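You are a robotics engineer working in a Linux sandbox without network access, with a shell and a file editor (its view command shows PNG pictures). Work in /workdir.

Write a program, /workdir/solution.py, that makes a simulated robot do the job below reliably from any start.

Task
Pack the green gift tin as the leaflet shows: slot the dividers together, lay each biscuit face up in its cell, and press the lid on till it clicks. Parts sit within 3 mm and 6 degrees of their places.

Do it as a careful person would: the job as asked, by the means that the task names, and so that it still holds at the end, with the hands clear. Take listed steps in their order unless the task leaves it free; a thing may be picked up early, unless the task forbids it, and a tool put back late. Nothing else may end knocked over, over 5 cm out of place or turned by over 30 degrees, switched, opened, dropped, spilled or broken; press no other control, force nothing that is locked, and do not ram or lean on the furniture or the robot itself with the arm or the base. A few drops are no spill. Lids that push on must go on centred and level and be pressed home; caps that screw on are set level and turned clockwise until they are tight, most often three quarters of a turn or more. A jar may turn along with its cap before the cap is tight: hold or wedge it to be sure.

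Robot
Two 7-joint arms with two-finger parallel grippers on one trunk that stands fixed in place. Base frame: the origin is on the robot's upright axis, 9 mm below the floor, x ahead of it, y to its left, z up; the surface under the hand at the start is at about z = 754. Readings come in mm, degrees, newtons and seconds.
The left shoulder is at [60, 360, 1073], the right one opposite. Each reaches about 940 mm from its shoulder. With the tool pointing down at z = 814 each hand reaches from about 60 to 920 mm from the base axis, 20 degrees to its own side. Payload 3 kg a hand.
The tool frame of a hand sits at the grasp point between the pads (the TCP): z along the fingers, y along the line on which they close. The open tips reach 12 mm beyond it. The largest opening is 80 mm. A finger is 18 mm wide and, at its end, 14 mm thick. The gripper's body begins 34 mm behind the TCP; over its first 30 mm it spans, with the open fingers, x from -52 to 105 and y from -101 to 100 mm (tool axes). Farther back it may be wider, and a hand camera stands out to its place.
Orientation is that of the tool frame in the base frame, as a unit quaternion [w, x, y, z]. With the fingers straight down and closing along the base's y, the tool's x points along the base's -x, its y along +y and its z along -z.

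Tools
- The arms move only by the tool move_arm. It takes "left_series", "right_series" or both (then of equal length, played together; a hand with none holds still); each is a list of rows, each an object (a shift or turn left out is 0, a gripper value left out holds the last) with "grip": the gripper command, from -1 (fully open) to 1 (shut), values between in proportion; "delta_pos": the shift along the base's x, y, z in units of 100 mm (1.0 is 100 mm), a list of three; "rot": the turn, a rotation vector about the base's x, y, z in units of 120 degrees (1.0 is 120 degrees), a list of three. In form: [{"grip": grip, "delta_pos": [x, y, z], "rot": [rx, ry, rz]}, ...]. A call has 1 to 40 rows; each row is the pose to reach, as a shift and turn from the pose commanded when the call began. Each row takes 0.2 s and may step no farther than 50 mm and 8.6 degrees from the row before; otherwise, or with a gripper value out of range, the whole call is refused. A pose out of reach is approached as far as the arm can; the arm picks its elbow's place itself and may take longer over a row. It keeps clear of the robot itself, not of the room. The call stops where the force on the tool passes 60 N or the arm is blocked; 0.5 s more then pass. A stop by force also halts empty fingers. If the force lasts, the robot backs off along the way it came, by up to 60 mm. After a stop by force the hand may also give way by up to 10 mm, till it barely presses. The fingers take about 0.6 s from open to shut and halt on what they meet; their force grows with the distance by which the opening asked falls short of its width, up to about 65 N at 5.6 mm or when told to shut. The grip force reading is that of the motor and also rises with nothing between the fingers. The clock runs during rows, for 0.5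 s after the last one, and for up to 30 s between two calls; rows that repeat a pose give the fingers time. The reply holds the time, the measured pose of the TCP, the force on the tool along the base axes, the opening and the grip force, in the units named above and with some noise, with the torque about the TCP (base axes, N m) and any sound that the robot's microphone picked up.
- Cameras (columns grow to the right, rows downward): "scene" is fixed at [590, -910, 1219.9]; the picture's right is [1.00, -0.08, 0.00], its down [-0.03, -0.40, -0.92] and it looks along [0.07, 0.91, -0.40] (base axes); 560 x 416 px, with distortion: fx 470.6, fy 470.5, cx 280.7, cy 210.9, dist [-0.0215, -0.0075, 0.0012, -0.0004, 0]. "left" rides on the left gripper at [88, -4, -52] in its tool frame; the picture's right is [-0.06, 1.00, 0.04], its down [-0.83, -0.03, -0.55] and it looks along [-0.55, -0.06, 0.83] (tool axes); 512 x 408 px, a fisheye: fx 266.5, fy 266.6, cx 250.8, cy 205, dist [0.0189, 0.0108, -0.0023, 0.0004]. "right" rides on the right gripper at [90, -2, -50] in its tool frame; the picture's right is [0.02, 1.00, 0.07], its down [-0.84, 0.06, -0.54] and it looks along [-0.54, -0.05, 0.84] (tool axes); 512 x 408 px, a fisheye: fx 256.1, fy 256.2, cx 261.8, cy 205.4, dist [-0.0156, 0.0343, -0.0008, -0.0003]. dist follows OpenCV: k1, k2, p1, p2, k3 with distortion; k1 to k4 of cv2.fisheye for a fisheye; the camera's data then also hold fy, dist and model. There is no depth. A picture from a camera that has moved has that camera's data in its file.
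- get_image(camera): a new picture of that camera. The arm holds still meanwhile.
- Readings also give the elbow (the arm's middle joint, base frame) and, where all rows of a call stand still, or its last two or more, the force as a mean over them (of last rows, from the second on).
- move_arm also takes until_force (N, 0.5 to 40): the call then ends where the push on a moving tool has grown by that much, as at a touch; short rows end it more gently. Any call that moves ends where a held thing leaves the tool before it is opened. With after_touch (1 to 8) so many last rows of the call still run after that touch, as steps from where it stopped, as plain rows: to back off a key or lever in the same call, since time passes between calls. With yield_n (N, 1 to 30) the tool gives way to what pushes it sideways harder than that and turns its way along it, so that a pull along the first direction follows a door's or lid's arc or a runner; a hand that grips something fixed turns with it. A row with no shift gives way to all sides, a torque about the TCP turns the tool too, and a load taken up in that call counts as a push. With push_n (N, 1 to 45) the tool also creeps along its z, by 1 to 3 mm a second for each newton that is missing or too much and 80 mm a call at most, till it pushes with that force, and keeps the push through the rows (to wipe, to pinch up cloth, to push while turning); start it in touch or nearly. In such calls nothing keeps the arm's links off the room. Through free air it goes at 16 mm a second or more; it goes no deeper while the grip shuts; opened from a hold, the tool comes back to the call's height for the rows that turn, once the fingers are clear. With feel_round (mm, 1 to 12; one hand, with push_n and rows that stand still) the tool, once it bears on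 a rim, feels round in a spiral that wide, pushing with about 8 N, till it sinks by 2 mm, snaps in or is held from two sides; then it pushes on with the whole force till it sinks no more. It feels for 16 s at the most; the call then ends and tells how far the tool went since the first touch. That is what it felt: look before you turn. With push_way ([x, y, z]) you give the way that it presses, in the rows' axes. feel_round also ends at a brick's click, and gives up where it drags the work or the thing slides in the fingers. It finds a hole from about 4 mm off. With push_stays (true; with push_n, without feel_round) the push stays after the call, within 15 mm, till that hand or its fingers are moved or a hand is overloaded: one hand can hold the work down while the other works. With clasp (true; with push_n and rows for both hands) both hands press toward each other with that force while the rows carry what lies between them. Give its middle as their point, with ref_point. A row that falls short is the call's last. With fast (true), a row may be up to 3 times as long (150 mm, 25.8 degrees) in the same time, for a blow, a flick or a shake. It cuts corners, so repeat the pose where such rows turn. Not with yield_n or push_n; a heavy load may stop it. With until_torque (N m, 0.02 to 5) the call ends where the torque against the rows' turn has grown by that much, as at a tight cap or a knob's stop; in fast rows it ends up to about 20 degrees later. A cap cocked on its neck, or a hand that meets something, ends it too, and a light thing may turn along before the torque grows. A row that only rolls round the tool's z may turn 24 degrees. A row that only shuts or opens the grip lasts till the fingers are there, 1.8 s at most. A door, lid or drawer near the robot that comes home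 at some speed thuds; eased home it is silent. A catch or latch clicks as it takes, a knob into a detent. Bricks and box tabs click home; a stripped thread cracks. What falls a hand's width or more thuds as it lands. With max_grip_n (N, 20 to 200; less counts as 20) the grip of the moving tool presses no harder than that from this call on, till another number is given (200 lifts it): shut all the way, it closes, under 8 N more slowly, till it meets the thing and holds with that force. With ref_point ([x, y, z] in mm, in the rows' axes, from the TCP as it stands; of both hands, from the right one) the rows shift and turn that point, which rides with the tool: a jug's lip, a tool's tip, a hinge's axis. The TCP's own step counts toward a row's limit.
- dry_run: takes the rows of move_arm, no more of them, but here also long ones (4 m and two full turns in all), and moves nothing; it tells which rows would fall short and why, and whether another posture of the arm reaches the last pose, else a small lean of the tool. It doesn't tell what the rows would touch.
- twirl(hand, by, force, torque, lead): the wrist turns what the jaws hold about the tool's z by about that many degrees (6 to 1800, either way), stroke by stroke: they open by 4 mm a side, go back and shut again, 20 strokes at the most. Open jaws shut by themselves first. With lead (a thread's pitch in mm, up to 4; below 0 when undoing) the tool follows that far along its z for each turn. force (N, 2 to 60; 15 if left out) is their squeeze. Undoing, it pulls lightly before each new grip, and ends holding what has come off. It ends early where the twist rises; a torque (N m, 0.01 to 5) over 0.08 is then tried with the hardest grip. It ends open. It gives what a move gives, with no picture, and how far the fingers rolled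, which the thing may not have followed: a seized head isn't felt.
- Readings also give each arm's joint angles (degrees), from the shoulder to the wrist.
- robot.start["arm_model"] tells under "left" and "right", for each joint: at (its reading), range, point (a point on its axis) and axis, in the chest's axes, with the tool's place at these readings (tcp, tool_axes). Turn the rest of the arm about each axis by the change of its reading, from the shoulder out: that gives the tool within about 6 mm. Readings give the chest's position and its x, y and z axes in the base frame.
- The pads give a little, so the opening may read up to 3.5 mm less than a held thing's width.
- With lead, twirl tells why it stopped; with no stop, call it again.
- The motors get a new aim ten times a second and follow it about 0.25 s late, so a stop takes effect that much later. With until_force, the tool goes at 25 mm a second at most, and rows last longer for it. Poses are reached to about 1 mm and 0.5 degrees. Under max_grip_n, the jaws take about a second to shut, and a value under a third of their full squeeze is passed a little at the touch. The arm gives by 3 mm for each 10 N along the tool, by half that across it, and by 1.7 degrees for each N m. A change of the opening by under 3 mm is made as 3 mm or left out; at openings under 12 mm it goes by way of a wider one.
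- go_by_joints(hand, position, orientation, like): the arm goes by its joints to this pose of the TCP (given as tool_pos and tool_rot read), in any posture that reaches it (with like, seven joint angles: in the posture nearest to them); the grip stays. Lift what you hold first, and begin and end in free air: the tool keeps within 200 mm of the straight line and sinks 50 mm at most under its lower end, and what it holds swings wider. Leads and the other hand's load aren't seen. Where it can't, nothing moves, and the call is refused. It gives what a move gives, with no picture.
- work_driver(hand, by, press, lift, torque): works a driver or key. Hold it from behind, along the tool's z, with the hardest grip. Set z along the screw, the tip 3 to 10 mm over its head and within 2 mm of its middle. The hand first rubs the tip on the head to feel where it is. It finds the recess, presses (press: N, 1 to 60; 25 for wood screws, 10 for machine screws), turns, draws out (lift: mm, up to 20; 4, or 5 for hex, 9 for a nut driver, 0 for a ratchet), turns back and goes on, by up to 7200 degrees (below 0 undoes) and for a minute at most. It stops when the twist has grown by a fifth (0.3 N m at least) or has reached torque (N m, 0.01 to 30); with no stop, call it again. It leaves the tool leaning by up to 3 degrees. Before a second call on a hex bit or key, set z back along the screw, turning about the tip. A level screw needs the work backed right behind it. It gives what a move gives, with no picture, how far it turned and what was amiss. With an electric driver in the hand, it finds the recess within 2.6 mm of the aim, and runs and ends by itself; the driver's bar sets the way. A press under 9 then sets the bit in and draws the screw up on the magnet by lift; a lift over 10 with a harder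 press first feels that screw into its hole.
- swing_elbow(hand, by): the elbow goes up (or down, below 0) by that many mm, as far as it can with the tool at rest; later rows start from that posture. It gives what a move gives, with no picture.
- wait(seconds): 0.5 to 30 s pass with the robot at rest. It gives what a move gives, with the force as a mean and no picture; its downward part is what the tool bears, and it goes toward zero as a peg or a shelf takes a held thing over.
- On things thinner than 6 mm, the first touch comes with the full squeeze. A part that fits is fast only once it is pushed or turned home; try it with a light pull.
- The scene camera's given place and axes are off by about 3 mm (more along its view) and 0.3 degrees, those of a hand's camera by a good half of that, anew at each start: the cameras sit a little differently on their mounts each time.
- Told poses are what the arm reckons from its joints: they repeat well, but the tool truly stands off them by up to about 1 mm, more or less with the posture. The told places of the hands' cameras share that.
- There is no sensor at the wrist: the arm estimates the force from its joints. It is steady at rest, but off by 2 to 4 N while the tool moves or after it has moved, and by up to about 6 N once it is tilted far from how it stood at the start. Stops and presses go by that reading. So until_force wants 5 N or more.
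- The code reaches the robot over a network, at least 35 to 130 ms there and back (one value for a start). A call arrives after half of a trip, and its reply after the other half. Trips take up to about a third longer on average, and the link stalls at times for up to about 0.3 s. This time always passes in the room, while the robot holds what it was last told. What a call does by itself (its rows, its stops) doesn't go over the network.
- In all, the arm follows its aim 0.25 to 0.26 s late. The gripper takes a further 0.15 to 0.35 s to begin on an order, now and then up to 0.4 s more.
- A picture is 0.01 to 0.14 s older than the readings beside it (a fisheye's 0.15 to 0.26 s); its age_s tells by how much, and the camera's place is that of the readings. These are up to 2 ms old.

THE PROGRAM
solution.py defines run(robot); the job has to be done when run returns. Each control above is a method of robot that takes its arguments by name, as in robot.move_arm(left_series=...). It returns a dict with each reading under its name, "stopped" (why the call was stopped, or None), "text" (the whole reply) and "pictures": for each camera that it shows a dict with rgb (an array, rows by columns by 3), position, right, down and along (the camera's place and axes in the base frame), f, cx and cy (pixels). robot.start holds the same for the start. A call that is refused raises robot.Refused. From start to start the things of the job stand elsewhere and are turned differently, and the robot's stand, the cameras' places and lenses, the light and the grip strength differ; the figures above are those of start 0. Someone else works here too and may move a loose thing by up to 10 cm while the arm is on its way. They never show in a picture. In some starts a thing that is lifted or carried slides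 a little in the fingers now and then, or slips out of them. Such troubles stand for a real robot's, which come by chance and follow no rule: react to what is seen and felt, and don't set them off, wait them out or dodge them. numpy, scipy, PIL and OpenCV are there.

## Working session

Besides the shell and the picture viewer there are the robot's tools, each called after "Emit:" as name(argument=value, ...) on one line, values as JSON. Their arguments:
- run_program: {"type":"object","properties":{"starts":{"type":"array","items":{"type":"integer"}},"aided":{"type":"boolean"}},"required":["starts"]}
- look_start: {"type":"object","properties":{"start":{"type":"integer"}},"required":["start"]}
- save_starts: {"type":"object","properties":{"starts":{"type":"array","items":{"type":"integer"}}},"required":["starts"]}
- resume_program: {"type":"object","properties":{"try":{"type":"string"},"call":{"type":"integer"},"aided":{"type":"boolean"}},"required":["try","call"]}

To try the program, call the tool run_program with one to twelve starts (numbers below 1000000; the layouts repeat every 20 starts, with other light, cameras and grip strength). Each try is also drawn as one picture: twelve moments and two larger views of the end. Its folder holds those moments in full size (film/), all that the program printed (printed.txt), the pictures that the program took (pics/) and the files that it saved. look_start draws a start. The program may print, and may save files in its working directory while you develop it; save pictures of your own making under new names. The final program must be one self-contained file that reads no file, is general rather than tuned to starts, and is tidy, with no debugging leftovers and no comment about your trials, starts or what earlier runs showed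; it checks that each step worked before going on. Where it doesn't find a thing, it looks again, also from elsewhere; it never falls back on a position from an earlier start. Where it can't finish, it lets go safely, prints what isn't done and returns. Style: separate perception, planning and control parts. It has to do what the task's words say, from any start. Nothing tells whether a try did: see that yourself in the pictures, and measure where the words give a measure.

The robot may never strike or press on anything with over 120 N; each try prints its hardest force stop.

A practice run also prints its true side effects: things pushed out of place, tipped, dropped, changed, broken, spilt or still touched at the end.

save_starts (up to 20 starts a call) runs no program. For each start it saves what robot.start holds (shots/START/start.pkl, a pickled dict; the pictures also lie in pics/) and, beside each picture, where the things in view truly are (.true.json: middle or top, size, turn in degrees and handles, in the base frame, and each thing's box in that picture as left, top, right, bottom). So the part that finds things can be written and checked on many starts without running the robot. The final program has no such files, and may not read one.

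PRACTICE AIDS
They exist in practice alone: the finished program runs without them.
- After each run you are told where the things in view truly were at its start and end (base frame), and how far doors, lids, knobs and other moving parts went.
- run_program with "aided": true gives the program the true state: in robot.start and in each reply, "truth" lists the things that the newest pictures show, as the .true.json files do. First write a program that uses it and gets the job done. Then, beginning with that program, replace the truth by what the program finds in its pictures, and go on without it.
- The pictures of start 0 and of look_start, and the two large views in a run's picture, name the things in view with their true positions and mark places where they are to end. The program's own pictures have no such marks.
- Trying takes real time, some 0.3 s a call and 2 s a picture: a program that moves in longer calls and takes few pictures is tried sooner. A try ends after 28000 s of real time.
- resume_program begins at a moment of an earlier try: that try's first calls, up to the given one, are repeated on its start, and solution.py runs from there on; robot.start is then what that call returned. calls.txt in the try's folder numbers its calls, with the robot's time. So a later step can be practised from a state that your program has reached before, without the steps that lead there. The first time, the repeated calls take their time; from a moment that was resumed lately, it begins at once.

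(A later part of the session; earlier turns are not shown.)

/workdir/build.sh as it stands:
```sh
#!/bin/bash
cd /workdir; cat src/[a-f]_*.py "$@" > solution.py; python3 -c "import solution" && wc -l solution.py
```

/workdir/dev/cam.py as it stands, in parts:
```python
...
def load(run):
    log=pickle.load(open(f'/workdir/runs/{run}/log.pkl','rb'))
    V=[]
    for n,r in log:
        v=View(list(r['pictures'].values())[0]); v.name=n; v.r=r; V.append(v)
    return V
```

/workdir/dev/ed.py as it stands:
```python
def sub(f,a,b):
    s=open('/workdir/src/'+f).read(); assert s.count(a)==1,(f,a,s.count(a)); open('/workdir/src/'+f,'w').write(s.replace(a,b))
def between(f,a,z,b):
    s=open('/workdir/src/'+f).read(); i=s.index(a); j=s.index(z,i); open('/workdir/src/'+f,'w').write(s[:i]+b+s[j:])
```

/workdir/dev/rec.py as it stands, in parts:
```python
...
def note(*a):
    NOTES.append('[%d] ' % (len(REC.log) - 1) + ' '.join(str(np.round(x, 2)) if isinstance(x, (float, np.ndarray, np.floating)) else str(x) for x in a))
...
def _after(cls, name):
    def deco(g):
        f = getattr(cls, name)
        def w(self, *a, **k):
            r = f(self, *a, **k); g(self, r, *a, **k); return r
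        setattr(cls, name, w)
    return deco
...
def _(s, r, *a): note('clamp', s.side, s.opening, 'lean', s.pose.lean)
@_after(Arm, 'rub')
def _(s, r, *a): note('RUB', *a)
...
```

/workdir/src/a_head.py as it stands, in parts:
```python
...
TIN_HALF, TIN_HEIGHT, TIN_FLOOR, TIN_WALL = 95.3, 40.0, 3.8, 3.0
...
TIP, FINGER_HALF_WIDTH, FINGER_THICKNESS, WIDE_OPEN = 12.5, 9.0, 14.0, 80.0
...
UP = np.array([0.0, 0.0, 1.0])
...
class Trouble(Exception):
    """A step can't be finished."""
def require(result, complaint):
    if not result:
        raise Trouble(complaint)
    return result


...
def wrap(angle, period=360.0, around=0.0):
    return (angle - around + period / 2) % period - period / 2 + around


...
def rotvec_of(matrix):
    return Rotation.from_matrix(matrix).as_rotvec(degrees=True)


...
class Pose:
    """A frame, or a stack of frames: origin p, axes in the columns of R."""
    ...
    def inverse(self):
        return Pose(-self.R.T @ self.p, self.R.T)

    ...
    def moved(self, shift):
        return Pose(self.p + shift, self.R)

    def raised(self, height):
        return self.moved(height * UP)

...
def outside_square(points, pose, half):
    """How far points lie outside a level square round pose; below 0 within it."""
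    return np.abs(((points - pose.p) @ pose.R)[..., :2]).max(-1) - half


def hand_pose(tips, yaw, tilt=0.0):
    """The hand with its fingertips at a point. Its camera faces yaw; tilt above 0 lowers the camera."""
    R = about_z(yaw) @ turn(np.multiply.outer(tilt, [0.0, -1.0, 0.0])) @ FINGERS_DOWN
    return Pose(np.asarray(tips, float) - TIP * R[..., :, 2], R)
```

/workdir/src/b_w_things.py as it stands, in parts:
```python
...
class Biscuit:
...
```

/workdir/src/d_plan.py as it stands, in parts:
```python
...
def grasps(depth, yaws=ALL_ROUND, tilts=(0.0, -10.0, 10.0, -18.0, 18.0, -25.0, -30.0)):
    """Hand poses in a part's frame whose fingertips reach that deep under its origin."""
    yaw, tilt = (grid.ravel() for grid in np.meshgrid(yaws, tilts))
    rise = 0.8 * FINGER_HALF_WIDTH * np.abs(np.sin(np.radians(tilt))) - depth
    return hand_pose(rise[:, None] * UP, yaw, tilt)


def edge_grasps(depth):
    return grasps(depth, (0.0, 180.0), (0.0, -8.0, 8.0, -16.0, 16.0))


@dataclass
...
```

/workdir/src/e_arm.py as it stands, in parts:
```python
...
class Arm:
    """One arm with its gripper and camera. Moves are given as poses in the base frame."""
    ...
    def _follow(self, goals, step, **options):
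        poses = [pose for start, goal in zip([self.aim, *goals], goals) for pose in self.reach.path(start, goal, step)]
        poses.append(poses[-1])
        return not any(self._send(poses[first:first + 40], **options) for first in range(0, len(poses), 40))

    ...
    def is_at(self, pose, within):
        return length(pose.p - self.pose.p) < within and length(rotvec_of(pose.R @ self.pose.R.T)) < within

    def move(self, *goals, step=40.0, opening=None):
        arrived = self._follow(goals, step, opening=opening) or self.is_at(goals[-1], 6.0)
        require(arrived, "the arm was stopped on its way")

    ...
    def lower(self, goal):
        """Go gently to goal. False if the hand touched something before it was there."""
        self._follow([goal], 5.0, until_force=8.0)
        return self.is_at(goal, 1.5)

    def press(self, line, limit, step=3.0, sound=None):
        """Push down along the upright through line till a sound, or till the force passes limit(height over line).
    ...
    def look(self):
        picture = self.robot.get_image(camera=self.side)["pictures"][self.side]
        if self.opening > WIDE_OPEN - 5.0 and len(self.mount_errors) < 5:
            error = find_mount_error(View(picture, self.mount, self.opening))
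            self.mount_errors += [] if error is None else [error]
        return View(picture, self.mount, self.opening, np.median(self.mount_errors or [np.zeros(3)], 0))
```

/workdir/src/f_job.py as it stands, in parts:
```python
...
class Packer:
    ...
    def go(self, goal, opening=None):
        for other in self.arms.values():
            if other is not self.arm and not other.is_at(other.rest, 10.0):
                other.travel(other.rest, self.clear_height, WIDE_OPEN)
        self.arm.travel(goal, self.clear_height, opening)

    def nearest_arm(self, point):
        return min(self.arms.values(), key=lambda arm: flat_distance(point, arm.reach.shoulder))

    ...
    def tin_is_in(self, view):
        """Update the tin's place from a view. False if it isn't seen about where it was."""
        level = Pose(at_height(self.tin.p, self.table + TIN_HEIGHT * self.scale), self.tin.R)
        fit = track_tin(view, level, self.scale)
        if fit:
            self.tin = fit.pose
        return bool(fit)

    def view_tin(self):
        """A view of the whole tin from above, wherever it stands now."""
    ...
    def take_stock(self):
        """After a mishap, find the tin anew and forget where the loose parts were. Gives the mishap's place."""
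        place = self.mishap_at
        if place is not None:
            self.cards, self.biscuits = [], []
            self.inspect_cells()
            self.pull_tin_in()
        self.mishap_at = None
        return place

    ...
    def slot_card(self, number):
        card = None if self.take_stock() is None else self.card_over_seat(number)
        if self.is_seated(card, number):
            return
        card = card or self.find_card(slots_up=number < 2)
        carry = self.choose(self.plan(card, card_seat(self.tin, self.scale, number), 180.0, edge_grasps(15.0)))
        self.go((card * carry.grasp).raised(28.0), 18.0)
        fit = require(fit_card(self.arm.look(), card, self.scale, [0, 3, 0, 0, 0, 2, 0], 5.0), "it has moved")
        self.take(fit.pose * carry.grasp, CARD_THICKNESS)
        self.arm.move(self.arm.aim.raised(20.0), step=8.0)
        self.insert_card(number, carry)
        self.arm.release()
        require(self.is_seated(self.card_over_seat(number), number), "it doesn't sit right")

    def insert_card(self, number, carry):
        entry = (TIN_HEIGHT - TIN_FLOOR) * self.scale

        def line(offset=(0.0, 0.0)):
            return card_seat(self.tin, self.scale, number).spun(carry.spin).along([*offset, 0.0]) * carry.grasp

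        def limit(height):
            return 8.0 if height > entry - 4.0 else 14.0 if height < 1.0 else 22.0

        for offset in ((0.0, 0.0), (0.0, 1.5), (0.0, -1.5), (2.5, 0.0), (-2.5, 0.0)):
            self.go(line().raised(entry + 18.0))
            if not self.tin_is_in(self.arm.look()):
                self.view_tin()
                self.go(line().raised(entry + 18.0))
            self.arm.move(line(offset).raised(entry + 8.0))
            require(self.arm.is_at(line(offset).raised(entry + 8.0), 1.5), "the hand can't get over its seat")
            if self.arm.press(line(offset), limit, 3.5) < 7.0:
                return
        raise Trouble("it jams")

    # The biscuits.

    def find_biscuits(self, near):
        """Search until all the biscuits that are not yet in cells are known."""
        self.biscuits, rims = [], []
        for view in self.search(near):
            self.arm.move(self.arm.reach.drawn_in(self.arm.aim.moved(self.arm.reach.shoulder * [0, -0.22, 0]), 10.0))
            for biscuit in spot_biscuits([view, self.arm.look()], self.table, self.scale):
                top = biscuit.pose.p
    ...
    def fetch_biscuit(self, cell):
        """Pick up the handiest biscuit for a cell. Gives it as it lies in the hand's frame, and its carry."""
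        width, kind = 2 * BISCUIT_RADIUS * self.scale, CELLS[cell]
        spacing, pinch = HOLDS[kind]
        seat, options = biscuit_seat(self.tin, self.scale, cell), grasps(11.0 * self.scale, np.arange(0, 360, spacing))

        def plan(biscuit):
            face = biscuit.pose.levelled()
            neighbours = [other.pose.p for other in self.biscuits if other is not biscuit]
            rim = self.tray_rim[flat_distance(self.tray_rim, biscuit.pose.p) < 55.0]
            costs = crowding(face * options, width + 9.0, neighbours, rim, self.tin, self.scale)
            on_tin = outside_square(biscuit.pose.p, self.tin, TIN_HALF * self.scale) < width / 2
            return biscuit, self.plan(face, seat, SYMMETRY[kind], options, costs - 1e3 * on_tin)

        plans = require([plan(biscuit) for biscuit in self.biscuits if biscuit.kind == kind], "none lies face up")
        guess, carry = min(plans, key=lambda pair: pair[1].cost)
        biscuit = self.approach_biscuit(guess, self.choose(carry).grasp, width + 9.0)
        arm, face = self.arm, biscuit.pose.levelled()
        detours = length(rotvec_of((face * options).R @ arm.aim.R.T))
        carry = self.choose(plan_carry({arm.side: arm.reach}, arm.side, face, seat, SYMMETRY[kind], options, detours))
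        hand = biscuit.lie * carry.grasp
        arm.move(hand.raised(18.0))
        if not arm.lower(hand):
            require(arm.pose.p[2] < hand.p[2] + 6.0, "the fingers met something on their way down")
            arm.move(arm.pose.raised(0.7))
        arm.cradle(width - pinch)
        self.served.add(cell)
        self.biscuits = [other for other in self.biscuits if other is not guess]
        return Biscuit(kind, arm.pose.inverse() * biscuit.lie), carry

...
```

```bash
cd /workdir && grep -v "STEP.*True\|seated False None" runs/046_start410/notes.txt | cut -c1-330; echo; grep -v "STEP.*True\|seated\|press\|clamp" runs/046_start404/notes.txt | cut -c1-260 | head -36
```

```text
[20] tin [760.6  106.06 777.03] -3.97 1.0021 736.95 None
[24] biscuits [('c', 687, -387, 17, 4), ('c', 796, -274, 19, 1), ('a', 569, -358, 18, 1), ('a', 789, -376, 18, 1), ('r', 774, -165, 20, 1), ('a', 681, -266, 19, 1), ('a', 695, -200, 19, 0), ('c', 573, -291, 18, 0), ('c', 597, -175, 21, 0)]
[33] clamp left 2.8 lean 0.16
[38] prepared [726.49  85.94 777.01] -4.19 5 9 82
[45] clamp left 2.0 lean 0.16
[67] press [ 0.2  -0.85  4.45] 41.0:2 37.5:2 33.9:2 30.8:2 26.8:2 23.7:3 20.3:2 16.8:2 13.0:2 9.8:2 6.1:2 4.5:6 4.5:10 4.5:14 4.5:20 4.4:25
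[73] seated True [ 92.56   0.12  -0.85 -93.44  -0.63  -0.67]
[82] clamp left 2.0 lean 0.26
[103] press [ 0.29 -0.26  0.89] 41.0:0 37.3:2 34.1:1 30.9:-0 27.2:0 23.8:0 20.5:2 16.6:2 13.1:3 9.3:3 6.3:3 2.8:3 0.9:7 0.9:11 0.8:18
[109] seated True [ 9.335e+01 -9.000e-02 -6.800e-01 -9.264e+01 -2.700e-01 -3.300e-01]
[118] clamp left 2.0 lean 0.26
[140] press [-0.71 -0.1  -0.2 ] 40.7:2 37.1:1 34.3:0 30.3:1 27.1:1 23.2:2 20.3:3 17.0:2 13.0:2 10.1:3 6.1:3 2.4:3 0.3:3 0.2:11 0.1:16 0.1:22
[146] seated True [ 93.05   0.16   0.41 -92.95  -0.42   0.4 ]
[155] clamp left 2.0 lean 0.16
[176] press [-0.41 -0.81  7.68] 41.0:1 37.3:0 33.7:0 30.2:1 27.3:2 23.6:2 19.6:3 16.6:3 13.3:2 9.1:2 7.7:5 7.7:11 7.7:15 7.7:19 7.7:25
[203] !! <genexpr><_follow<move<travel<go<look_at<search<<genexpr><view_tin<insert_card<slot_card None thud []
[209] !! <genexpr><_follow<move<travel<go<look_at<search<<genexpr><view_tin<insert_card<slot_card None None ['row 23 (row 23: the arm would meet the other arm; short by 21.0 mm and 1.0 degrees)']
[210] swing_elbow left [[34.8, 56.1, 48.4], [34.7, 56.1, 48.4]]
[210] !! travel<go<let_go None None ['row 1']
[212] !! <genexpr><_follow<lower<let_go stopped in row 7 (left hand): the force on the tool changed by as much as was asked; the commanded pose now lies on the row's line, as far along as the tool got None []
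[214] STEP slot in divider 4 False t 338.6
[215] swing_elbow left [[-66.6, 49.2, 69.1], [-17.2, 20.6, 16.4]]
[215] !! travel<go<look_at<view_tin<inspect_cells<w<take_stock<slot_card None None ['row 1']
[238] cells
[269] STEP slot in divider 4 False t 451.8
[292] !! <genexpr><_follow<move<travel<go<look_at<view_tin<inspect_cells<w<take_stock<slot_card None None ['row 31 (row 31: the arm would meet the other arm; short by 7.0 mm and 4.0 degrees)']
[293] STEP slot in divider 4 False t 515.7
[294] !! <genexpr><_follow<move<travel<go<look_at<view_tin<inspect_cells<w<take_stock<slot_card None None ['row 1 (row 1: the arm would meet the other arm; short by 7.0 mm and 4.0 degrees)']
[295] STEP slot in divider 4 False t 517.5
[295] cpu 50.49

[20] tin [757.93 177.18 782.77] 26.22 1.0486 740.83 None
[24] biscuits [('c', 714, -138, 19, 0), ('c', 863, -111, 18, 1), ('c', 664, -90, 18, 1), ('c', 808, -193, 19, 1), ('a', 909, -158, 19, 1), ('a', 789, -107, 19, 1), ('a', 706, -231, 20, 1), ('r', 742, -66, 18, 1), ('a', 843, 6, 21, 2)]
[38] prepared [688.49 137.29 783.59] 26.59 6 9 44
[189] cradle left over ask 1.49 13.7 lean 0.36
[198] cells c0.6/1
[203] STEP lay the chocolate biscuit in cell (1, -1) False t 290.9
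[205] cells c0.6/-0
[210] biscuits [('c', 810, -194, 17, 1), ('a', 846, 8, 16, 1), ('a', 911, -159, 16, 1), ('c', 865, -112, 16, 3), ('a', 790, -107, 17, 1), ('a', 706, -231, 18, 1), ('r', 743, -66, 17, 1), ('c', 650, -97, 19, 0)]
[218] cradle left over ask 1.89 14.4 lean 0.26
[227] cells c0.6/0 c2.2/1
[235] cradle right over ask 1.89 13.9 lean 0.26
[244] cells c0.3/0 c2.2/1 c1.2/1
[251] cradle right over ask 1.49 14.0 lean 25.02
[263] STEP lay the chocolate biscuit in cell (-1, -1) False t 395.8
[272] look_into (-1, -1) None
[278] look_into (1, -1) [0.9  2.11 0.  ] 0.31
[278] cells c0.4/1 c2.3/0 c1.1/1
[296] biscuits [('c', 862, -109, 22, 1), ('a', 844, 8, 22, 2), ('r', 743, -64, 21, 1), ('a', 789, -105, 21, 0), ('a', 707, -228, 21, 2), ('a', 909, -158, 20, 0)]
[303] cradle right over ask 1.49 13.5 lean 25.33
[304] !! <genexpr><_follow<move<travel<go<deliver_biscuit<lay_biscuit stopped in row 4 (right hand): the held thing left the tool; the commanded pose is now the measured one None []
[305] STEP lay the chocolate biscuit in cell (-1, -1) False t 492.0
[313] look_into (-1, -1) None
[319] look_into (1, -1) [1.02 2.09 0.  ] 0.88
[319] cells c0.3/1 c2.3/1 c1.3/0
[323] biscuits [('a', 845, 7, 18, 1), ('c', 863, -111, 20, 1), ('a', 908, -158, 20, 1), ('a', 789, -107, 19, 1), ('r', 743, -66, 18, 1), ('a', 706, -230, 20, 2)]
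[330] cradle right over ask 1.49 15.2 lean 24.83
[339] cells c0.3/-0 c2.3/1 c1.2/1 c1.5/-0
[346] cradle right over ask 1.79 8.4 lean 29.99
[348] !! <genexpr><_follow<move<travel<go<deliver_biscuit<lay_biscuit stopped in row 7 (right hand): the held thing left the tool; the commanded pose is now the measured one crash []
[349] STEP lay the apricot biscuit in cell (1, 0) False t 581.8
[357] look_into (1, 0) None
[357] cells c0.4/-1 c2.2/1 c1.1/1 c1.5/-0
[386] swing_elbow left [[8.3, 36.0, 43.2], [12.3, 34.2, 36.9]]
[386] !! travel<go<look_at<search<find_biscuits<w<lay_biscuit None None ['row 1']
[408] biscuits [('a', 843, 6, 22, 0), ('a', 907, -158, 23, 0), ('a', 788, -107, 22, 1), ('r', 742, -67, 22, 0)]
[415] cradle left over ask 1.59 13.3 lean 30.02
```

View /workdir/runs/046_start410/film.png

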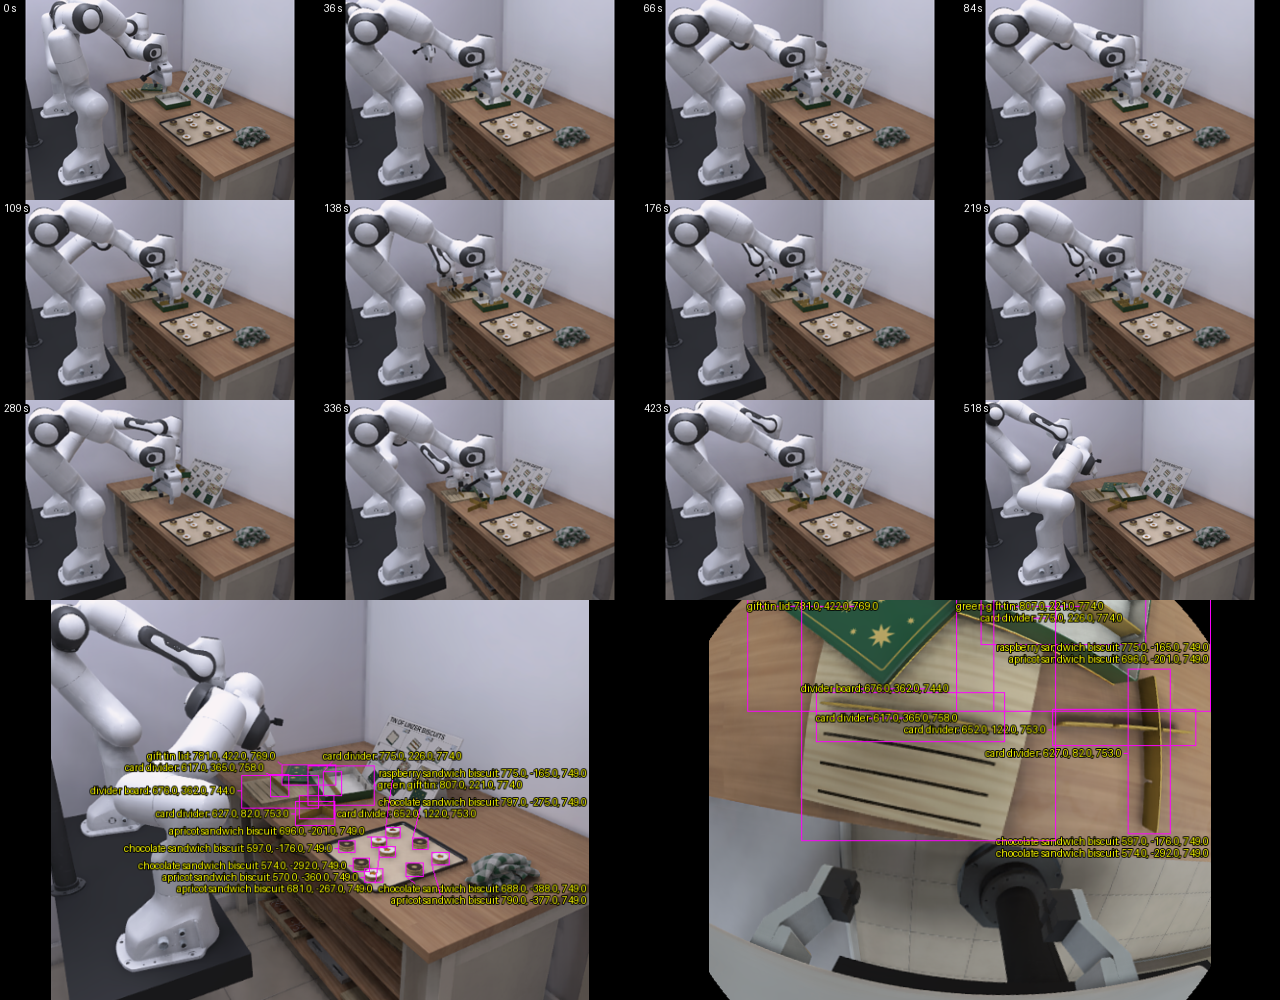

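```bash
cd /workdir && python3 - <<'E'
import pickle,glob,re,numpy as np
log=pickle.load(open('runs/046_start404/rec.pkl','rb'))
for i in list(range(252,259))+list(range(345,349)):
    n,kw,r,tag=log[i]
    if 'right_series' in kw: print(i,tag[:60],np.round(kw['right_series'][-1]['delta_pos'],3),r['right_tool_pos'],r['right_tool_rot'],r['right_grip_width'],r['right_grasp_force'],r['right_joint angles'])
G=[]
for f in sorted(glob.glob('runs/0[34][2569]_*/notes.txt')):
    if f[5:8] not in('039','042','045','046'): continue
    L=open(f).read().split('\n')
    for k,l in enumerate(L):
        m=re.match(r'\[(\d+)\] cradle (\w+) over ask (\S+) (\S+) lean (\S+)',l)
        if m: G.append((f[5:17],float(m[3]),float(m[4]),float(m[5]),'crash' in L[k+1] and 'left the tool' in L[k+1]))
A=np.array([g[1:] for g in G],float)
for lo,hi in((0,5),(5,14),(14,21),(21,27),(27,33)):
    a=A[(A[:,2]>=lo)&(A[:,2]<hi)]; print(lo,hi,len(a),'breaks',a[:,3].sum(),'squeeze',np.percentile(a[:,1],[0,10,25,50,75,90,100]).round(1))
print([g for g in G if g[4] or g[2]<10])
E
```

```text
252 _send<<genexpr><_follow<move<travel<go<deliver_biscuit<lay_b [0.    0.    0.762] [859.6, -108.8, 840.2] [0.026, 0.97, -0.112, 0.214] 47.3 14.1 [13.1, 63.1, 9.6, 60.2, -33.5, 39.4, -127.9]
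253 _send<<genexpr><_follow<move<travel<go<deliver_biscuit<lay_b [-1.993  1.629  0.015] [660.0, 55.0, 843.0] [0.11, 0.839, -0.5, 0.184] 47.3 13.8 [40.3, 51.7, -0.6, 74.0, -27.1, 62.4, -64.0]
254 _send<<genexpr><_follow<move<travel<go<deliver_biscuit<lay_b [ 0.003 -0.01  -0.007] [660.5, 53.1, 841.7] [0.111, 0.835, -0.504, 0.188] 47.3 14.1 [40.5, 51.8, -1.0, 74.1, -27.3, 62.3, -63.3]
256 _send<<genexpr><_follow<move<deliver_biscuit<lay_biscuit [-0.008 -0.005 -0.295] [659.3, 52.5, 812.2] [0.111, 0.835, -0.504, 0.188] 47.3 13.7 [40.5, 54.5, -1.1, 73.7, -27.7, 60.2, -62.2]
257 _send<<genexpr><_follow<lower<deliver_biscuit<lay_biscuit [ 0.   0.  -0.1] [659.3, 52.2, 801.9] [0.111, 0.835, -0.504, 0.188] 47.3 14.0 [40.5, 55.6, -1.2, 73.3, -27.9, 59.5, -61.9]
258 _send<<genexpr><_follow<move<travel<go<let_go [0.   0.   0.38] [659.3, 52.8, 840.1] [0.111, 0.835, -0.504, 0.188] 47.3 13.9 [40.3, 51.7, -0.7, 74.5, -27.6, 62.0, -63.1]
345 _send<<genexpr><_follow<lower<fetch_biscuit<lay_biscuit [ 0.    0.   -0.18] [711.3, -226.7, 765.5] [-0.25, -0.252, 0.933, -0.067] 56.9 0.1 [15.3, 65.1, -2.3, 58.6, -6.0, 85.3, -14.3]
346 _send<open_to<cradle<w<fetch_biscuit<lay_biscuit [0. 0. 0.] [711.3, -226.7, 765.6] [-0.25, -0.251, 0.933, -0.067] 47.7 8.4 [15.3, 65.1, -2.3, 58.6, -6.0, 85.3, -14.3]
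347 _send<<genexpr><_follow<move<travel<go<deliver_biscuit<lay_b [0.    0.    0.757] [711.7, -226.3, 841.4] [-0.249, -0.252, 0.933, -0.067] 47.7 8.6 [15.4, 57.2, -2.3, 61.5, -6.2, 90.2, -14.9]
348 _send<<genexpr><_follow<move<travel<go<deliver_biscuit<lay_b [0.323 3.953 0.019] [717.9, -153.0, 841.4] [-0.222, -0.508, 0.821, -0.135] 45.2 0.0 [22.9, 57.5, -0.1, 61.9, -18.9, 84.7, -34.8]
0 5 163 breaks 1.0 squeeze [ 4.3  6.   6.9 13.9 15.2 16.2 18. ]
5 14 24 breaks 0.0 squeeze [ 6.5  8.7 13.7 15.3 15.9 16.5 17.8]
14 21 5 breaks 0.0 squeeze [ 4.7  5.3  6.3 14.  14.1 14.3 14.4]
21 27 5 breaks 0.0 squeeze [ 8.9 10.4 12.7 13.5 14.  14.7 15.2]
27 33 7 breaks 1.0 squeeze [ 8.4 11.3 13.3 14.6 17.  17.2 17.3]
[('042_start205', 2.11, 6.3, 17.94, False), ('042_start205', 1.71, 6.5, 0.16, False), ('042_start205', 2.41, 6.7, 0.16, False), ('042_start205', 2.41, 6.6, 0.26, False), ('042_start205', 2.31, 6.6, 9.65, False), ('042_start205', 2.31, 6.7, 0.32, False), ('042_start205', 2.31, 6.3, 0.16, False), ('042_start217', 1.82, 17.0, 0.16, True), ('045_start205', 1.99, 4.7, 17.78, False), ('045_start205', 2.29, 6.0, 0.16, False), ('045_start205', 1.99, 5.7, 0.11, False), ('045_start205', 2.29, 6.5, 0.16, False), ('045_start205', 2.19, 6.5, 9.99, False), ('045_start205', 2.19, 6.9, 10.06, False), ('045_start205', 2.19, 6.1, 0.26, False), ('045_start205', 2.19, 6.5, 0.16, False), ('045_start205', 2.19, 6.4, 0.11, False), ('045_start205', 2.19, 6.1, 0.26, False), ('045_start403', 2.1, 6.6, 0.26, False), ('045_start403', 2.1, 6.8, 0.11, False), ('045_start403', 1.7, 5.7, 0.11, False), ('045_start403', 2.1, 6.8, 0.16, False), ('045_start403', 2.0, 7.0, 0.16, False), ('045_start403', 2.0, 6.6, 0.16, False), ('045_start403', 2.0, 6.3, 0.26, False), ('045_start403', 2.0, 6.8, 0.26, False), ('045_start403',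 2.0, 6.9, 0.11, False), ('046_start404', 1.79, 8.4, 29.99, True), ('046_start404', 1.79, 8.9, 25.29, False), ('046_start406', 1.85, 7.6, 0.11, False), ('046_start406', 2.15, 7.8, 0.11, False), ('046_start406', 1.85, 5.5, 0.23, False), ('046_start406', 2.15, 7.4, 0.16, False), ('046_start406', 2.05, 6.3, 0.23, False), ('046_start406', 2.05, 5.4, 0.16, False), ('046_start406', 2.05, 5.9, 0.16, False), ('046_start406', 2.05, 5.9, 0.16, False), ('046_start406', 2.05, 6.9, 0.26, False), ('046_start407', 1.82, 6.0, 0.11, False), ('046_start407', 1.82, 5.9, 0.11, False), ('046_start407', 1.82, 5.6, 0.23, False), ('046_start407', 2.22, 6.7, 0.26, False), ('046_start407', 2.12, 6.9, 0.11, False), ('046_start407', 2.12, 6.7, 0.26, False), ('046_start407', 2.12, 6.6, 0.16, False), ('046_start407', 2.12, 7.1, 0.23, False), ('046_start407', 2.12, 6.6, 0.16, False), ('046_start408', 1.61, 7.5, 0.11, False), ('046_start408', 1.61, 7.2, 0.16, False), ('046_start408', 1.61, 8.1, 0.16, False), ('046_start408', 1.61, 8.3, 0.11, False), ('046_start408', 1.81, 8.6, 0.16, False), ('046_start408', 1.81, 8.7, 0.11, False), ('046_start408', 1.81, 8.9, 0.11, False), ('046_start408', 1.81, 8.8, 0.23, False), ('046_start416', 1.86, 6.5, 0.11, False), ('046_start416', 2.16, 4.3, 0.16, False), ('046_start416', 1.86, 4.6, 0.11, False), ('046_start416', 1.86, 6.7, 0.11, False), ('046_start416', 2.06, 5.3, 0.11, False), ('046_start416', 2.06, 4.9, 0.26, False), ('046_start416', 2.06, 5.3, 0.11, False), ('046_start416', 1.76, 5.8, 0.16, False), ('046_start416', 1.76, 5.2, 0.11, False)]
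```

```bash
cd /workdir && python3 - <<'E'
exec(open('dev/ed.py').read())
sub('e_arm.py','''        self._follow([goal], 5.0, until_force=8.0)
        return self.is_at(goal, 1.5)''','''        return self._follow([goal], 5.0, until_force=8.0) or self.is_at(goal, 1.5)''')
between('d_plan.py','    """Hand poses in a part','def edge_grasps','''    """Hand poses in a part's frame whose fingertips reach that deep under its origin.

    Tilted fingers are set with their lower corner nearer to the origin.
    """
    yaw, tilt = (grid.ravel() for grid in np.meshgrid(yaws, tilts))
    hands = hand_pose(-depth * UP, yaw, tilt)
    return hands.moved(1.3 * FINGER_HALF_WIDTH * hands.R[:, 2:, 0] * hands.R[:, :, 0])


''')
between('f_job.py','        for offset in ((0.0, 0.0)','    # The biscuits.','''        for offset in ((0.0, 0.0), (0.0, 1.5), (0.0, -1.5), (2.5, 0.0), (-2.5, 0.0)):
            start = self.arm.aim
            self.arm.move(start.raised(20.0), step=8.0)
            self.go(line().raised(entry + 18.0))
            if not self.tin_is_in(self.arm.look()):
                if outside_square(start.p, self.tin, TIN_HALF * self.scale) < 0:
                    self.arm.taken_from = start
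                    raise Trouble("the tin clings to it")
                self.view_tin()
                self.go(line().raised(entry + 18.0))
            self.arm.move(line(offset).raised(entry + 8.0))
            require(self.arm.is_at(line(offset).raised(entry + 8.0), 2.5), "the hand can't get over its seat")
            if self.arm.press(line(offset), limit, 3.5) < entry - 10.0:
                return
        raise Trouble("it jams")

''')
sub('f_job.py','''        self.arm.move(self.arm.aim.raised(20.0), step=8.0)
        self.insert_card''','''        self.insert_card''')
sub('f_job.py','''            self.cards, self.biscuits = [], []
''','''            self.cards, self.biscuits, self.arm = [], [], self.nearest_arm(self.tin.p)
''')
E
grep -h "press \[" runs/04[256]_*/notes.txt | sed 's/.*press \[\(.*\)\].*/\1/' | awk '{print int($3+10.5)-10}' | sort -n | uniq -c | tr '\n' ';'; echo; for s in 406 407 408 411 413 414 415 416 418 419; do grep "cells" runs/046_start$s/notes.txt | tail -1 | cut -c1-220; grep "RUB\|!!.*stopped\|look_into" runs/046_start$s/notes.txt | cut -c1-100;  grep "\] lid" runs/046_start$s/notes.txt | tail -1; done
```

```text
      1 -10;      1 -8;      1 -4;      8 -1;     68 0;     33 1;      4 2;      1 4;      1 8;
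[332] cells c0.5/-1 c0.8/-1 c1.0/0 c0.7/-1 a0.4/-0 a0.3/0 a0.7/-1 a0.3/0 r1.1/0
[363] lid [-0.26 -0.9   2.6 ] -0.2 0.24 0.98
[366] cells c1.1/1 c0.2/1 c0.6/0 c1.2/2 a0.5/0 a1.2/-0 a1.1/-0 a1.8/1 r1.3/0
[245] look_into (-1, -1) [-0.2  -0.47  0.  ] 1.08
[267] look_into (-1, -1) [-0.18 -0.45  0.  ] 0.98
[289] look_into (-1, -1) [-0.2  -0.49  0.  ] 0.87
[311] look_into (-1, -1) [-0.27 -0.43  0.  ] 1.36
[334] look_into (-1, -1) [-0.23 -0.42  0.  ] 1.04
[357] look_into (-1, -1) [-0.26 -0.5   0.  ] 1.11
[389] lid [0.26 0.25 3.1 ] 0.03 0.21 1.0
[358] cells c1.1/1 c0.4/4 c1.1/-0 c0.4/4 a0.2/0 a1.3/1 a1.6/2 a0.9/-1 r0.6/-0
[251] look_into (-1, -1) [0.63 0.52 0.  ] -0.1
[289] look_into (-1, -1) [0.64 0.4  0.  ] 0.41
[311] look_into (-1, -1) [0.64 0.38 0.  ] 0.03
[349] look_into (-1, -1) [0.59 0.38 0.  ] 0.59
[381] lid [ 1.2  -2.09  1.97] -0.24 0.25 0.99
[378] cells c1.2/1 c0.6/0 c0.7/1 c1.6/-1 a0.3/-0 a1.0/-1 a1.2/0 a0.8/-1 r2.0/1
[208] look_into (1, -1) [-0.34 -2.33  0.  ] -0.57
[222] RUB [-0.73 -2.24  0.  ] -0.57
[263] look_into (-1, -1) [-0.62 -0.86  0.  ] -0.74
[303] look_into (-1, -1) [-0.65 -0.93  0.  ] -1.14
[325] look_into (-1, -1) [-0.65 -0.83  0.  ] -0.89
[347] look_into (-1, -1) [-0.62 -0.8   0.  ] -1.6
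[369] look_into (-1, -1) [-0.6  -0.79  0.  ] -1.22
[404] lid [ 1.34 -0.09  2.72] -0.23 0.19 1.0
[378] cells c0.9/-2 c1.5/0 c0.4/-1 c1.1/0 a0.5/-0 a0.7/1 a1.6/0 a1.2/0 r0.1/-0
[233] look_into (-1, 1) [-1.85 -1.74  0.  ] 0.71
[243] RUB [-2.17 -1.32  0.  ] 0.71
[360] look_into (0, 0) [0.12 0.86 0.  ] 5.13
[375] RUB [0.29 0.82 0.  ] 5.13
[405] lid [ 1.48 -0.47  3.01] -0.26 0.31 1.0
[351] cells c1.3/4 c0.8/-3 c0.5/0 c0.6/-0 a0.8/0 a1.8/0 a0.9/0 a0.1/-0 r0.6/0
[260] look_into (1, 0) [2.76 0.07 0.  ] -1.51
[274] RUB [ 2.76 -0.08  0.  ] -1.51
[379] lid [0.76 0.17 3.14] 0.04 0.12 1.0
[347] cells c0.5/1 c0.9/0 c1.4/-0 c1.6/-1 a0.8/0 a0.8/-1 a0.8/0 a1.1/-0 r1.0/-0
[374] lid [-0.08  0.12  2.51] 0.19 0.18 1.0
[331] cells c1.0/0 c0.7/-0 c1.7/0 c2.0/1 a0.8/0 a0.9/-1 a1.1/-1 a1.7/1 r2.0/-2
[258] look_into (-1, -1) [ 0.53 -1.55  0.  ] -0.17
[358] lid [0.04 0.94 2.88] -0.08 0.07 1.0
[345] cells c1.1/0 c0.8/1 c0.9/1 c1.4/-0 a1.3/-0 a0.4/0 a1.9/4 a1.0/0 r0.6/-4
[369] lid [-0.37  1.39  3.13] 0.18 0.24 1.0
[352] cells c0.5/-0 c1.2/-2 c0.9/1 c1.6/-0 a0.8/-0 a1.0/0 a0.4/-0 a1.4/0 r0.8/0
[321] look_into (-1, -1) [-0.72  0.47  0.  ] 0.41
[343] look_into (-1, -1) [-0.82  0.44  0.  ] 0.58
[381] lid [ 1.38 -0.14  2.8 ] 0.03 0.23 1.0
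```

```bash
cd /workdir && python3 - <<'E'
exec(open('dev/ed.py').read())
sub('f_job.py','''        return Biscuit(kind, arm.pose.inverse() * biscuit.lie), carry''','''        held = arm.pose.inverse() * biscuit.lie
        return Biscuit(kind, Pose(held.p * [1, 0, 1], held.R)), carry''')
s=open('dev/rec.py').read()
s=s.replace("@_after(Arm, 'rub')","""_lower = Arm.lower
def _lw(s, goal):
    e0 = s.pose.p - s.aim.p; r = _lower(s, goal); note('lower', _sys._getframe(1).f_code.co_name, s.side, e0, s.pose.p - goal.p, wrap(s.pose.yaw - goal.yaw)); return r
Arm.lower = _lw
_thb = track_held_biscuit
def track_held_biscuit(view, held, scale):
    r = _thb(view, held, scale); d = held.pose.inverse() * r; note('held', held.kind, held.pose.p, d.p, rotvec_of(d.R)); return r
@_after(Arm, 'rub')""")
open('dev/rec.py','w').write(s)
E
./build.sh dev/rec.py
```

```text
1511 solution.py
```

Emit:
run_program(starts=[404,410,413,414,424,430,437,429], aided=true)

```text
start 404: the program ran to its end; ended at 871 s after 447 calls; force stops 0; side effects: none; picture: runs/047_start404/film.png
truly, at the start (base frame, mm): green gift tin middle [758.0, 178.0, 762.0], turned 26.0 degrees; card divider middle [568.0, 475.0, 763.0], turned 94.0 degrees; card divider middle [602.0, 478.0, 763.0], turned 94.0 degrees; card divider middle [637.0, 480.0, 763.0], turned 94.0 degrees; card divider middle [671.0, 483.0, 763.0], turned 94.0 degrees; chocolate sandwich biscuit middle [666.0, -89.0, 753.0], turned 24.0 degrees; chocolate sandwich biscuit middle [715.0, -136.0, 753.0], turned -87.0 degrees; chocolate sandwich biscuit middle [810.0, -191.0, 753.0], turned -66.0 degrees; chocolate sandwich biscuit middle [864.0, -110.0, 753.0], turned 16.0 degrees; apricot sandwich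 biscuit middle [707.0, -229.0, 753.0], turned -150.0 degrees; apricot sandwich biscuit middle [846.0, 9.0, 753.0], turned 87.0 degrees; apricot sandwich biscuit middle [790.0, -105.0, 753.0], turned -54.0 degrees; apricot sandwich biscuit middle [910.0, -157.0, 753.0], turned 3.0 degrees; raspberry sandwich biscuit middle [744.0, -64.0, 753.0], turned 116.0 degrees; gift tin lid middle [819.0, 586.0, 773.0], turned -7.0 degrees; small baking tray middle [784.0, -125.0, 747.0], turned -69.0 degrees
truly, at the end (base frame, mm): green gift tin middle [692.0, 136.0, 762.0], turned 27.0 degrees; card divider middle [707.0, 107.0, 762.0], turned 27.0 degrees; card divider middle [671.0, 184.0, 766.0], turned 35.0 degrees; card divider middle [637.0, 480.0, 763.0], turned 94.0 degrees; card divider middle [672.0, 483.0, 763.0], turned 94.0 degrees; chocolate sandwich biscuit middle [666.0, -89.0, 753.0], turned 24.0 degrees; chocolate sandwich biscuit middle [715.0, -136.0, 753.0], turned -87.0 degrees; chocolate sandwich biscuit middle [810.0, -191.0, 753.0], turned -66.0 degrees; chocolate sandwich biscuit middle [864.0, -110.0, 753.0], turned 16.0 degrees; apricot sandwich biscuit middle [707.0, -229.0, 753.0], turned -150.0 degrees; apricot sandwich biscuit middle [846.0, 9.0, 753.0], turned 87.0 degrees; apricot sandwich biscuit middle [790.0, -105.0, 753.0], turned -54.0 degrees; apricot sandwich biscuit middle [910.0, -157.0, 753.0], turned 3.0 degrees; raspberry sandwich biscuit middle [744.0, -64.0, 753.0], turned 116.0 degrees; gift tin lid middle [820.0, 586.0, 773.0], turned -7.0 degrees; small baking tray middle [784.0, -125.0, 747.0], turned -69.0 degrees
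Could not slot in divider 2: it left the fingers.
Could not slot in divider 2: none is to be seen standing the right way up.
Could not slot in divider 2: none is to be seen standing the right way up.
Could not slot in divider 2: none is to be seen standing the right way up.
Not done: slot in divider 2; slot in divider 3; slot in divider 4; lay the chocolate biscuit in cell (1, 1); lay the chocolate biscuit in cell (1, -1); lay the chocolate biscuit in cell (-1, 1); lay the chocolate biscuit in cell (-1, -1); lay the apricot biscuit in cell (1, 0); lay the apricot biscuit in cell (0, 1); lay the apricot biscuit in cell (0, -1); lay the apricot biscuit in cell (-1, 0); lay the raspberry biscuit in cell (0, 0); set the lid on; press the lid home.

start 410: the program ran to its end; ended at 790 s after 445 calls; force stops 0; side effects: none; picture: runs/047_start410/film.png
truly, at the start (base frame, mm): green gift tin middle [760.0, 107.0, 757.0], turned 86.0 degrees; card divider middle [518.0, 371.0, 758.0], turned 87.0 degrees; card divider middle [551.0, 369.0, 758.0], turned 87.0 degrees; card divider middle [584.0, 367.0, 758.0], turned 87.0 degrees; card divider middle [617.0, 365.0, 758.0], turned 87.0 degrees; chocolate sandwich biscuit middle [597.0, -176.0, 749.0], turned -118.0 degrees; chocolate sandwich biscuit middle [574.0, -292.0, 749.0], turned -16.0 degrees; chocolate sandwich biscuit middle [688.0, -388.0, 749.0], turned 45.0 degrees; chocolate sandwich biscuit middle [797.0, -275.0, 749.0], turned 154.0 degrees; apricot sandwich biscuit middle [570.0, -360.0, 749.0], turned -44.0 degrees; apricot sandwich biscuit middle [696.0, -201.0, 749.0], turned -83.0 degrees; apricot sandwich biscuit middle [681.0, -267.0, 749.0], turned 103.0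 degrees; apricot sandwich biscuit middle [790.0, -377.0, 749.0], turned -101.0 degrees; raspberry sandwich biscuit middle [775.0, -165.0, 749.0], turned 146.0 degrees; gift tin lid middle [783.0, 424.0, 768.0], turned -33.0 degrees; small baking tray middle [692.0, -273.0, 743.0], turned -89.0 degrees
truly, at the end (base frame, mm): green gift tin middle [732.0, 59.0, 757.0], turned 86.0 degrees; gift tin lid middle [732.0, 59.0, 785.0], turned -94.0 degrees; gift tin leaflet middle [1030.0, 89.0, 866.0], turned -88.0 degrees; divider board middle [677.0, 362.0, 744.0], turned -93.0 degrees; small baking tray middle [691.0, -270.0, 743.0], turned -89.0 degrees
Could not bring the tin within reach: the fingers missed it.
Could not lay the chocolate biscuit in cell (1, 1): it left the fingers.
The tin is packed and its lid has clicked shut.

start 413: the program ran to its end; ended at 547 s after 369 calls; force stops 0; side effects: none; picture: runs/047_start413/film.png
truly, at the start (base frame, mm): green gift tin middle [601.0, -67.0, 756.0], turned 168.0 degrees; card divider middle [492.0, 257.0, 757.0], turned 93.0 degrees; card divider middle [526.0, 259.0, 757.0], turned 93.0 degrees; card divider middle [560.0, 261.0, 757.0], turned 93.0 degrees; card divider middle [594.0, 262.0, 757.0], turned 93.0 degrees; chocolate sandwich biscuit middle [618.0, -285.0, 748.0], turned -113.0 degrees; chocolate sandwich biscuit middle [497.0, -338.0, 748.0], turned -77.0 degrees; chocolate sandwich biscuit middle [627.0, -375.0, 748.0], turned -165.0 degrees; chocolate sandwich biscuit middle [669.0, -419.0, 748.0], turned -86.0 degrees; apricot sandwich biscuit middle [465.0, -403.0, 747.0], turned -124.0 degrees; apricot sandwich biscuit middle [552.0,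 -255.0, 747.0], turned 31.0 degrees; apricot sandwich biscuit middle [702.0, -310.0, 747.0], turned -102.0 degrees; apricot sandwich biscuit middle [623.0, -471.0, 747.0], turned 89.0 degrees; raspberry sandwich biscuit middle [545.0, -441.0, 747.0], turned 140.0 degrees; gift tin lid middle [762.0, 342.0, 766.0], turned 176.0 degrees; small baking tray middle [592.0, -373.0, 742.0], turned -112.0 degrees
truly, at the end (base frame, mm): green gift tin middle [603.0, -67.0, 756.0], turned 168.0 degrees; gift tin lid middle [603.0, -67.0, 785.0], turned 168.0 degrees; small baking tray middle [592.0, -373.0, 742.0], turned -112.0 degrees; gift tin leaflet middle [939.0, -129.0, 864.0], turned -85.0 degrees; divider board middle [655.0, 265.0, 743.0], turned -87.0 degrees
Could not lay the chocolate biscuit in cell (-1, 1): it has moved.
The tin is packed and its lid has clicked shut.

start 414: the program ran to its end; ended at 550 s after 353 calls; force stops 0; side effects: none; picture: runs/047_start414/film.png
truly, at the start (base frame, mm): green gift tin middle [722.0, 47.0, 766.0], turned -93.0 degrees; card divider middle [566.0, 403.0, 767.0], turned 75.0 degrees; card divider middle [600.0, 394.0, 767.0], turned 75.0 degrees; card divider middle [635.0, 385.0, 767.0], turned 75.0 degrees; card divider middle [669.0, 375.0, 767.0], turned 75.0 degrees; chocolate sandwich biscuit middle [562.0, -194.0, 757.0], turned -86.0 degrees; chocolate sandwich biscuit middle [532.0, -348.0, 757.0], turned -177.0 degrees; chocolate sandwich biscuit middle [728.0, -179.0, 757.0], turned -175.0 degrees; chocolate sandwich biscuit middle [618.0, -278.0, 757.0], turned -107.0 degrees; apricot sandwich biscuit middle [591.0, -382.0, 756.0], turned -2.0 degrees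; apricot sandwich biscuit middle [639.0, -210.0, 756.0], turned -77.0 degrees; apricot sandwich biscuit middle [521.0, -272.0, 756.0], turned 65.0 degrees; apricot sandwich biscuit middle [696.0, -404.0, 756.0], turned 16.0 degrees; raspberry sandwich biscuit middle [727.0, -290.0, 756.0], turned -9.0 degrees; gift tin lid middle [806.0, 338.0, 779.0], turned 75.0 degrees; small baking tray middle [629.0, -283.0, 750.0], turned -98.0 degrees
truly, at the end (base frame, mm): green gift tin middle [724.0, 46.0, 766.0], turned -93.0 degrees; gift tin lid middle [724.0, 46.0, 796.0], turned 87.0 degrees; gift tin leaflet middle [1008.0, -26.0, 874.0], turned -98.0 degrees; divider board middle [730.0, 359.0, 752.0], turned -105.0 degrees; small baking tray middle [629.0, -283.0, 750.0], turned -98.0 degrees
The tin is packed and its lid has clicked shut.

start 424: the program ran to its end; ended at 555 s after 363 calls; force stops 0; side effects: none; picture: runs/047_start424/film.png
truly, at the start (base frame, mm): green gift tin middle [758.0, 178.0, 762.0], turned 26.0 degrees; card divider middle [568.0, 475.0, 763.0], turned 94.0 degrees; card divider middle [602.0, 478.0, 763.0], turned 94.0 degrees; card divider middle [637.0, 480.0, 763.0], turned 94.0 degrees; card divider middle [671.0, 483.0, 763.0], turned 94.0 degrees; chocolate sandwich biscuit middle [666.0, -89.0, 753.0], turned 24.0 degrees; chocolate sandwich biscuit middle [715.0, -136.0, 753.0], turned -87.0 degrees; chocolate sandwich biscuit middle [810.0, -191.0, 753.0], turned -66.0 degrees; chocolate sandwich biscuit middle [864.0, -110.0, 753.0], turned 16.0 degrees; apricot sandwich biscuit middle [707.0, -229.0, 753.0], turned -150.0 degrees; apricot sandwich biscuit middle [846.0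, 9.0, 753.0], turned 87.0 degrees; apricot sandwich biscuit middle [790.0, -105.0, 753.0], turned -54.0 degrees; apricot sandwich biscuit middle [910.0, -157.0, 753.0], turned 3.0 degrees; raspberry sandwich biscuit middle [744.0, -64.0, 753.0], turned 116.0 degrees; gift tin lid middle [819.0, 586.0, 773.0], turned -7.0 degrees; small baking tray middle [784.0, -125.0, 747.0], turned -69.0 degrees
truly, at the end (base frame, mm): green gift tin middle [688.0, 140.0, 762.0], turned 27.0 degrees; gift tin lid middle [688.0, 140.0, 792.0], turned -63.0 degrees; small baking tray middle [784.0, -125.0, 747.0], turned -69.0 degrees; gift tin leaflet middle [1072.0, 168.0, 871.0], turned -84.0 degrees; divider board middle [733.0, 488.0, 749.0], turned -86.0 degrees
The tin is packed and its lid has clicked shut.

start 430: the program ran to its end; ended at 617 s after 374 calls; force stops 0; side effects: none; picture: runs/047_start430/film.png
truly, at the start (base frame, mm): green gift tin middle [760.0, 107.0, 757.0], turned 86.0 degrees; card divider middle [518.0, 370.0, 758.0], turned 87.0 degrees; card divider middle [551.0, 369.0, 758.0], turned 87.0 degrees; card divider middle [584.0, 367.0, 758.0], turned 87.0 degrees; card divider middle [618.0, 365.0, 758.0], turned 87.0 degrees; chocolate sandwich biscuit middle [597.0, -176.0, 749.0], turned -118.0 degrees; chocolate sandwich biscuit middle [574.0, -292.0, 749.0], turned -16.0 degrees; chocolate sandwich biscuit middle [688.0, -388.0, 749.0], turned 45.0 degrees; chocolate sandwich biscuit middle [797.0, -275.0, 749.0], turned 154.0 degrees; apricot sandwich biscuit middle [570.0, -360.0, 749.0], turned -45.0 degrees; apricot sandwich biscuit middle [696.0, -201.0, 749.0], turned -83.0 degrees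; apricot sandwich biscuit middle [681.0, -267.0, 749.0], turned 103.0 degrees; apricot sandwich biscuit middle [790.0, -377.0, 749.0], turned -101.0 degrees; raspberry sandwich biscuit middle [775.0, -166.0, 749.0], turned 146.0 degrees; gift tin lid middle [783.0, 423.0, 768.0], turned -33.0 degrees; small baking tray middle [692.0, -273.0, 743.0], turned -89.0 degrees
truly, at the end (base frame, mm): green gift tin middle [730.0, 85.0, 757.0], turned 86.0 degrees; gift tin lid middle [730.0, 85.0, 785.0], turned -94.0 degrees; gift tin leaflet middle [1030.0, 89.0, 866.0], turned -88.0 degrees; divider board middle [677.0, 361.0, 744.0], turned -93.0 degrees; small baking tray middle [692.0, -273.0, 743.0], turned -89.0 degrees
The tin is packed and its lid has clicked shut.

start 437: the program ran to its end; ended at 637 s after 406 calls; force stops 0; side effects: none; picture: runs/047_start437/film.png
truly, at the start (base frame, mm): green gift tin middle [714.0, 161.0, 772.0], turned -89.0 degrees; card divider middle [466.0, 421.0, 773.0], turned 87.0 degrees; card divider middle [498.0, 420.0, 773.0], turned 87.0 degrees; card divider middle [531.0, 418.0, 773.0], turned 88.0 degrees; card divider middle [563.0, 417.0, 773.0], turned 87.0 degrees; chocolate sandwich biscuit middle [707.0, -111.0, 765.0], turned 13.0 degrees; chocolate sandwich biscuit middle [528.0, -127.0, 765.0], turned -137.0 degrees; chocolate sandwich biscuit middle [638.0, -241.0, 765.0], turned -73.0 degrees; chocolate sandwich biscuit middle [712.0, -198.0, 765.0], turned -60.0 degrees; apricot sandwich biscuit middle [541.0, -221.0, 764.0], turned -25.0 degrees; apricot sandwich biscuit middle [629.0, -68.0, 764.0], turned 179.0 degrees; apricot sandwich biscuit middle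 [615.0, -140.0, 764.0], turned 22.0 degrees; apricot sandwich biscuit middle [704.0, -45.0, 764.0], turned -56.0 degrees; raspberry sandwich biscuit middle [528.0, -39.0, 764.0], turned -14.0 degrees; gift tin lid middle [717.0, 480.0, 783.0], turned 117.0 degrees; small baking tray middle [630.0, -132.0, 759.0], turned -88.0 degrees
truly, at the end (base frame, mm): green gift tin middle [686.0, 142.0, 772.0], turned -89.0 degrees; gift tin lid middle [686.0, 142.0, 800.0], turned 91.0 degrees; gift tin leaflet middle [968.0, 190.0, 885.0], turned -92.0 degrees; small baking tray middle [631.0, -132.0, 759.0], turned -88.0 degrees; divider board middle [622.0, 415.0, 759.0], turned -92.0 degrees
Could not lay the apricot biscuit in cell (0, 1): it has moved.
The tin is packed and its lid has clicked shut.

start 429: the program ran to its end; ended at 576 s after 371 calls; force stops 0; side effects: none; picture: runs/047_start429/film.png
truly, at the start (base frame, mm): green gift tin middle [718.0, 81.0, 773.0], turned 120.0 degrees; card divider middle [452.0, 329.0, 774.0], turned -80.0 degrees; card divider middle [482.0, 334.0, 774.0], turned 100.0 degrees; card divider middle [513.0, 339.0, 774.0], turned 100.0 degrees; card divider middle [543.0, 344.0, 774.0], turned 100.0 degrees; chocolate sandwich biscuit middle [679.0, -233.0, 766.0], turned 41.0 degrees; chocolate sandwich biscuit middle [653.0, -173.0, 766.0], turned 152.0 degrees; chocolate sandwich biscuit middle [751.0, -316.0, 766.0], turned -68.0 degrees; chocolate sandwich biscuit middle [735.0, -228.0, 766.0], turned -70.0 degrees; apricot sandwich biscuit middle [551.0, -228.0, 765.0], turned 25.0 degrees; apricot sandwich biscuit middle [562.0, -342.0, 765.0], turned -43.0 degrees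; apricot sandwich biscuit middle [764.0, -149.0, 765.0], turned -4.0 degrees; apricot sandwich biscuit middle [564.0, -168.0, 765.0], turned 36.0 degrees; raspberry sandwich biscuit middle [640.0, -316.0, 765.0], turned -117.0 degrees; gift tin lid middle [660.0, 359.0, 784.0], turned -172.0 degrees; divider board middle [597.0, 354.0, 761.0], turned -80.0 degrees
truly, at the end (base frame, mm): green gift tin middle [715.0, 81.0, 773.0], turned 120.0 degrees; gift tin lid middle [715.0, 81.0, 799.0], turned -150.0 degrees; gift tin leaflet middle [975.0, 45.0, 880.0], turned -99.0 degrees; divider board middle [596.0, 353.0, 761.0], turned -80.0 degrees; small baking tray middle [662.0, -240.0, 760.0], turned -96.0 degrees
Could not lay the apricot biscuit in cell (0, 1): it has moved.
The tin is packed and its lid has clicked shut.
```

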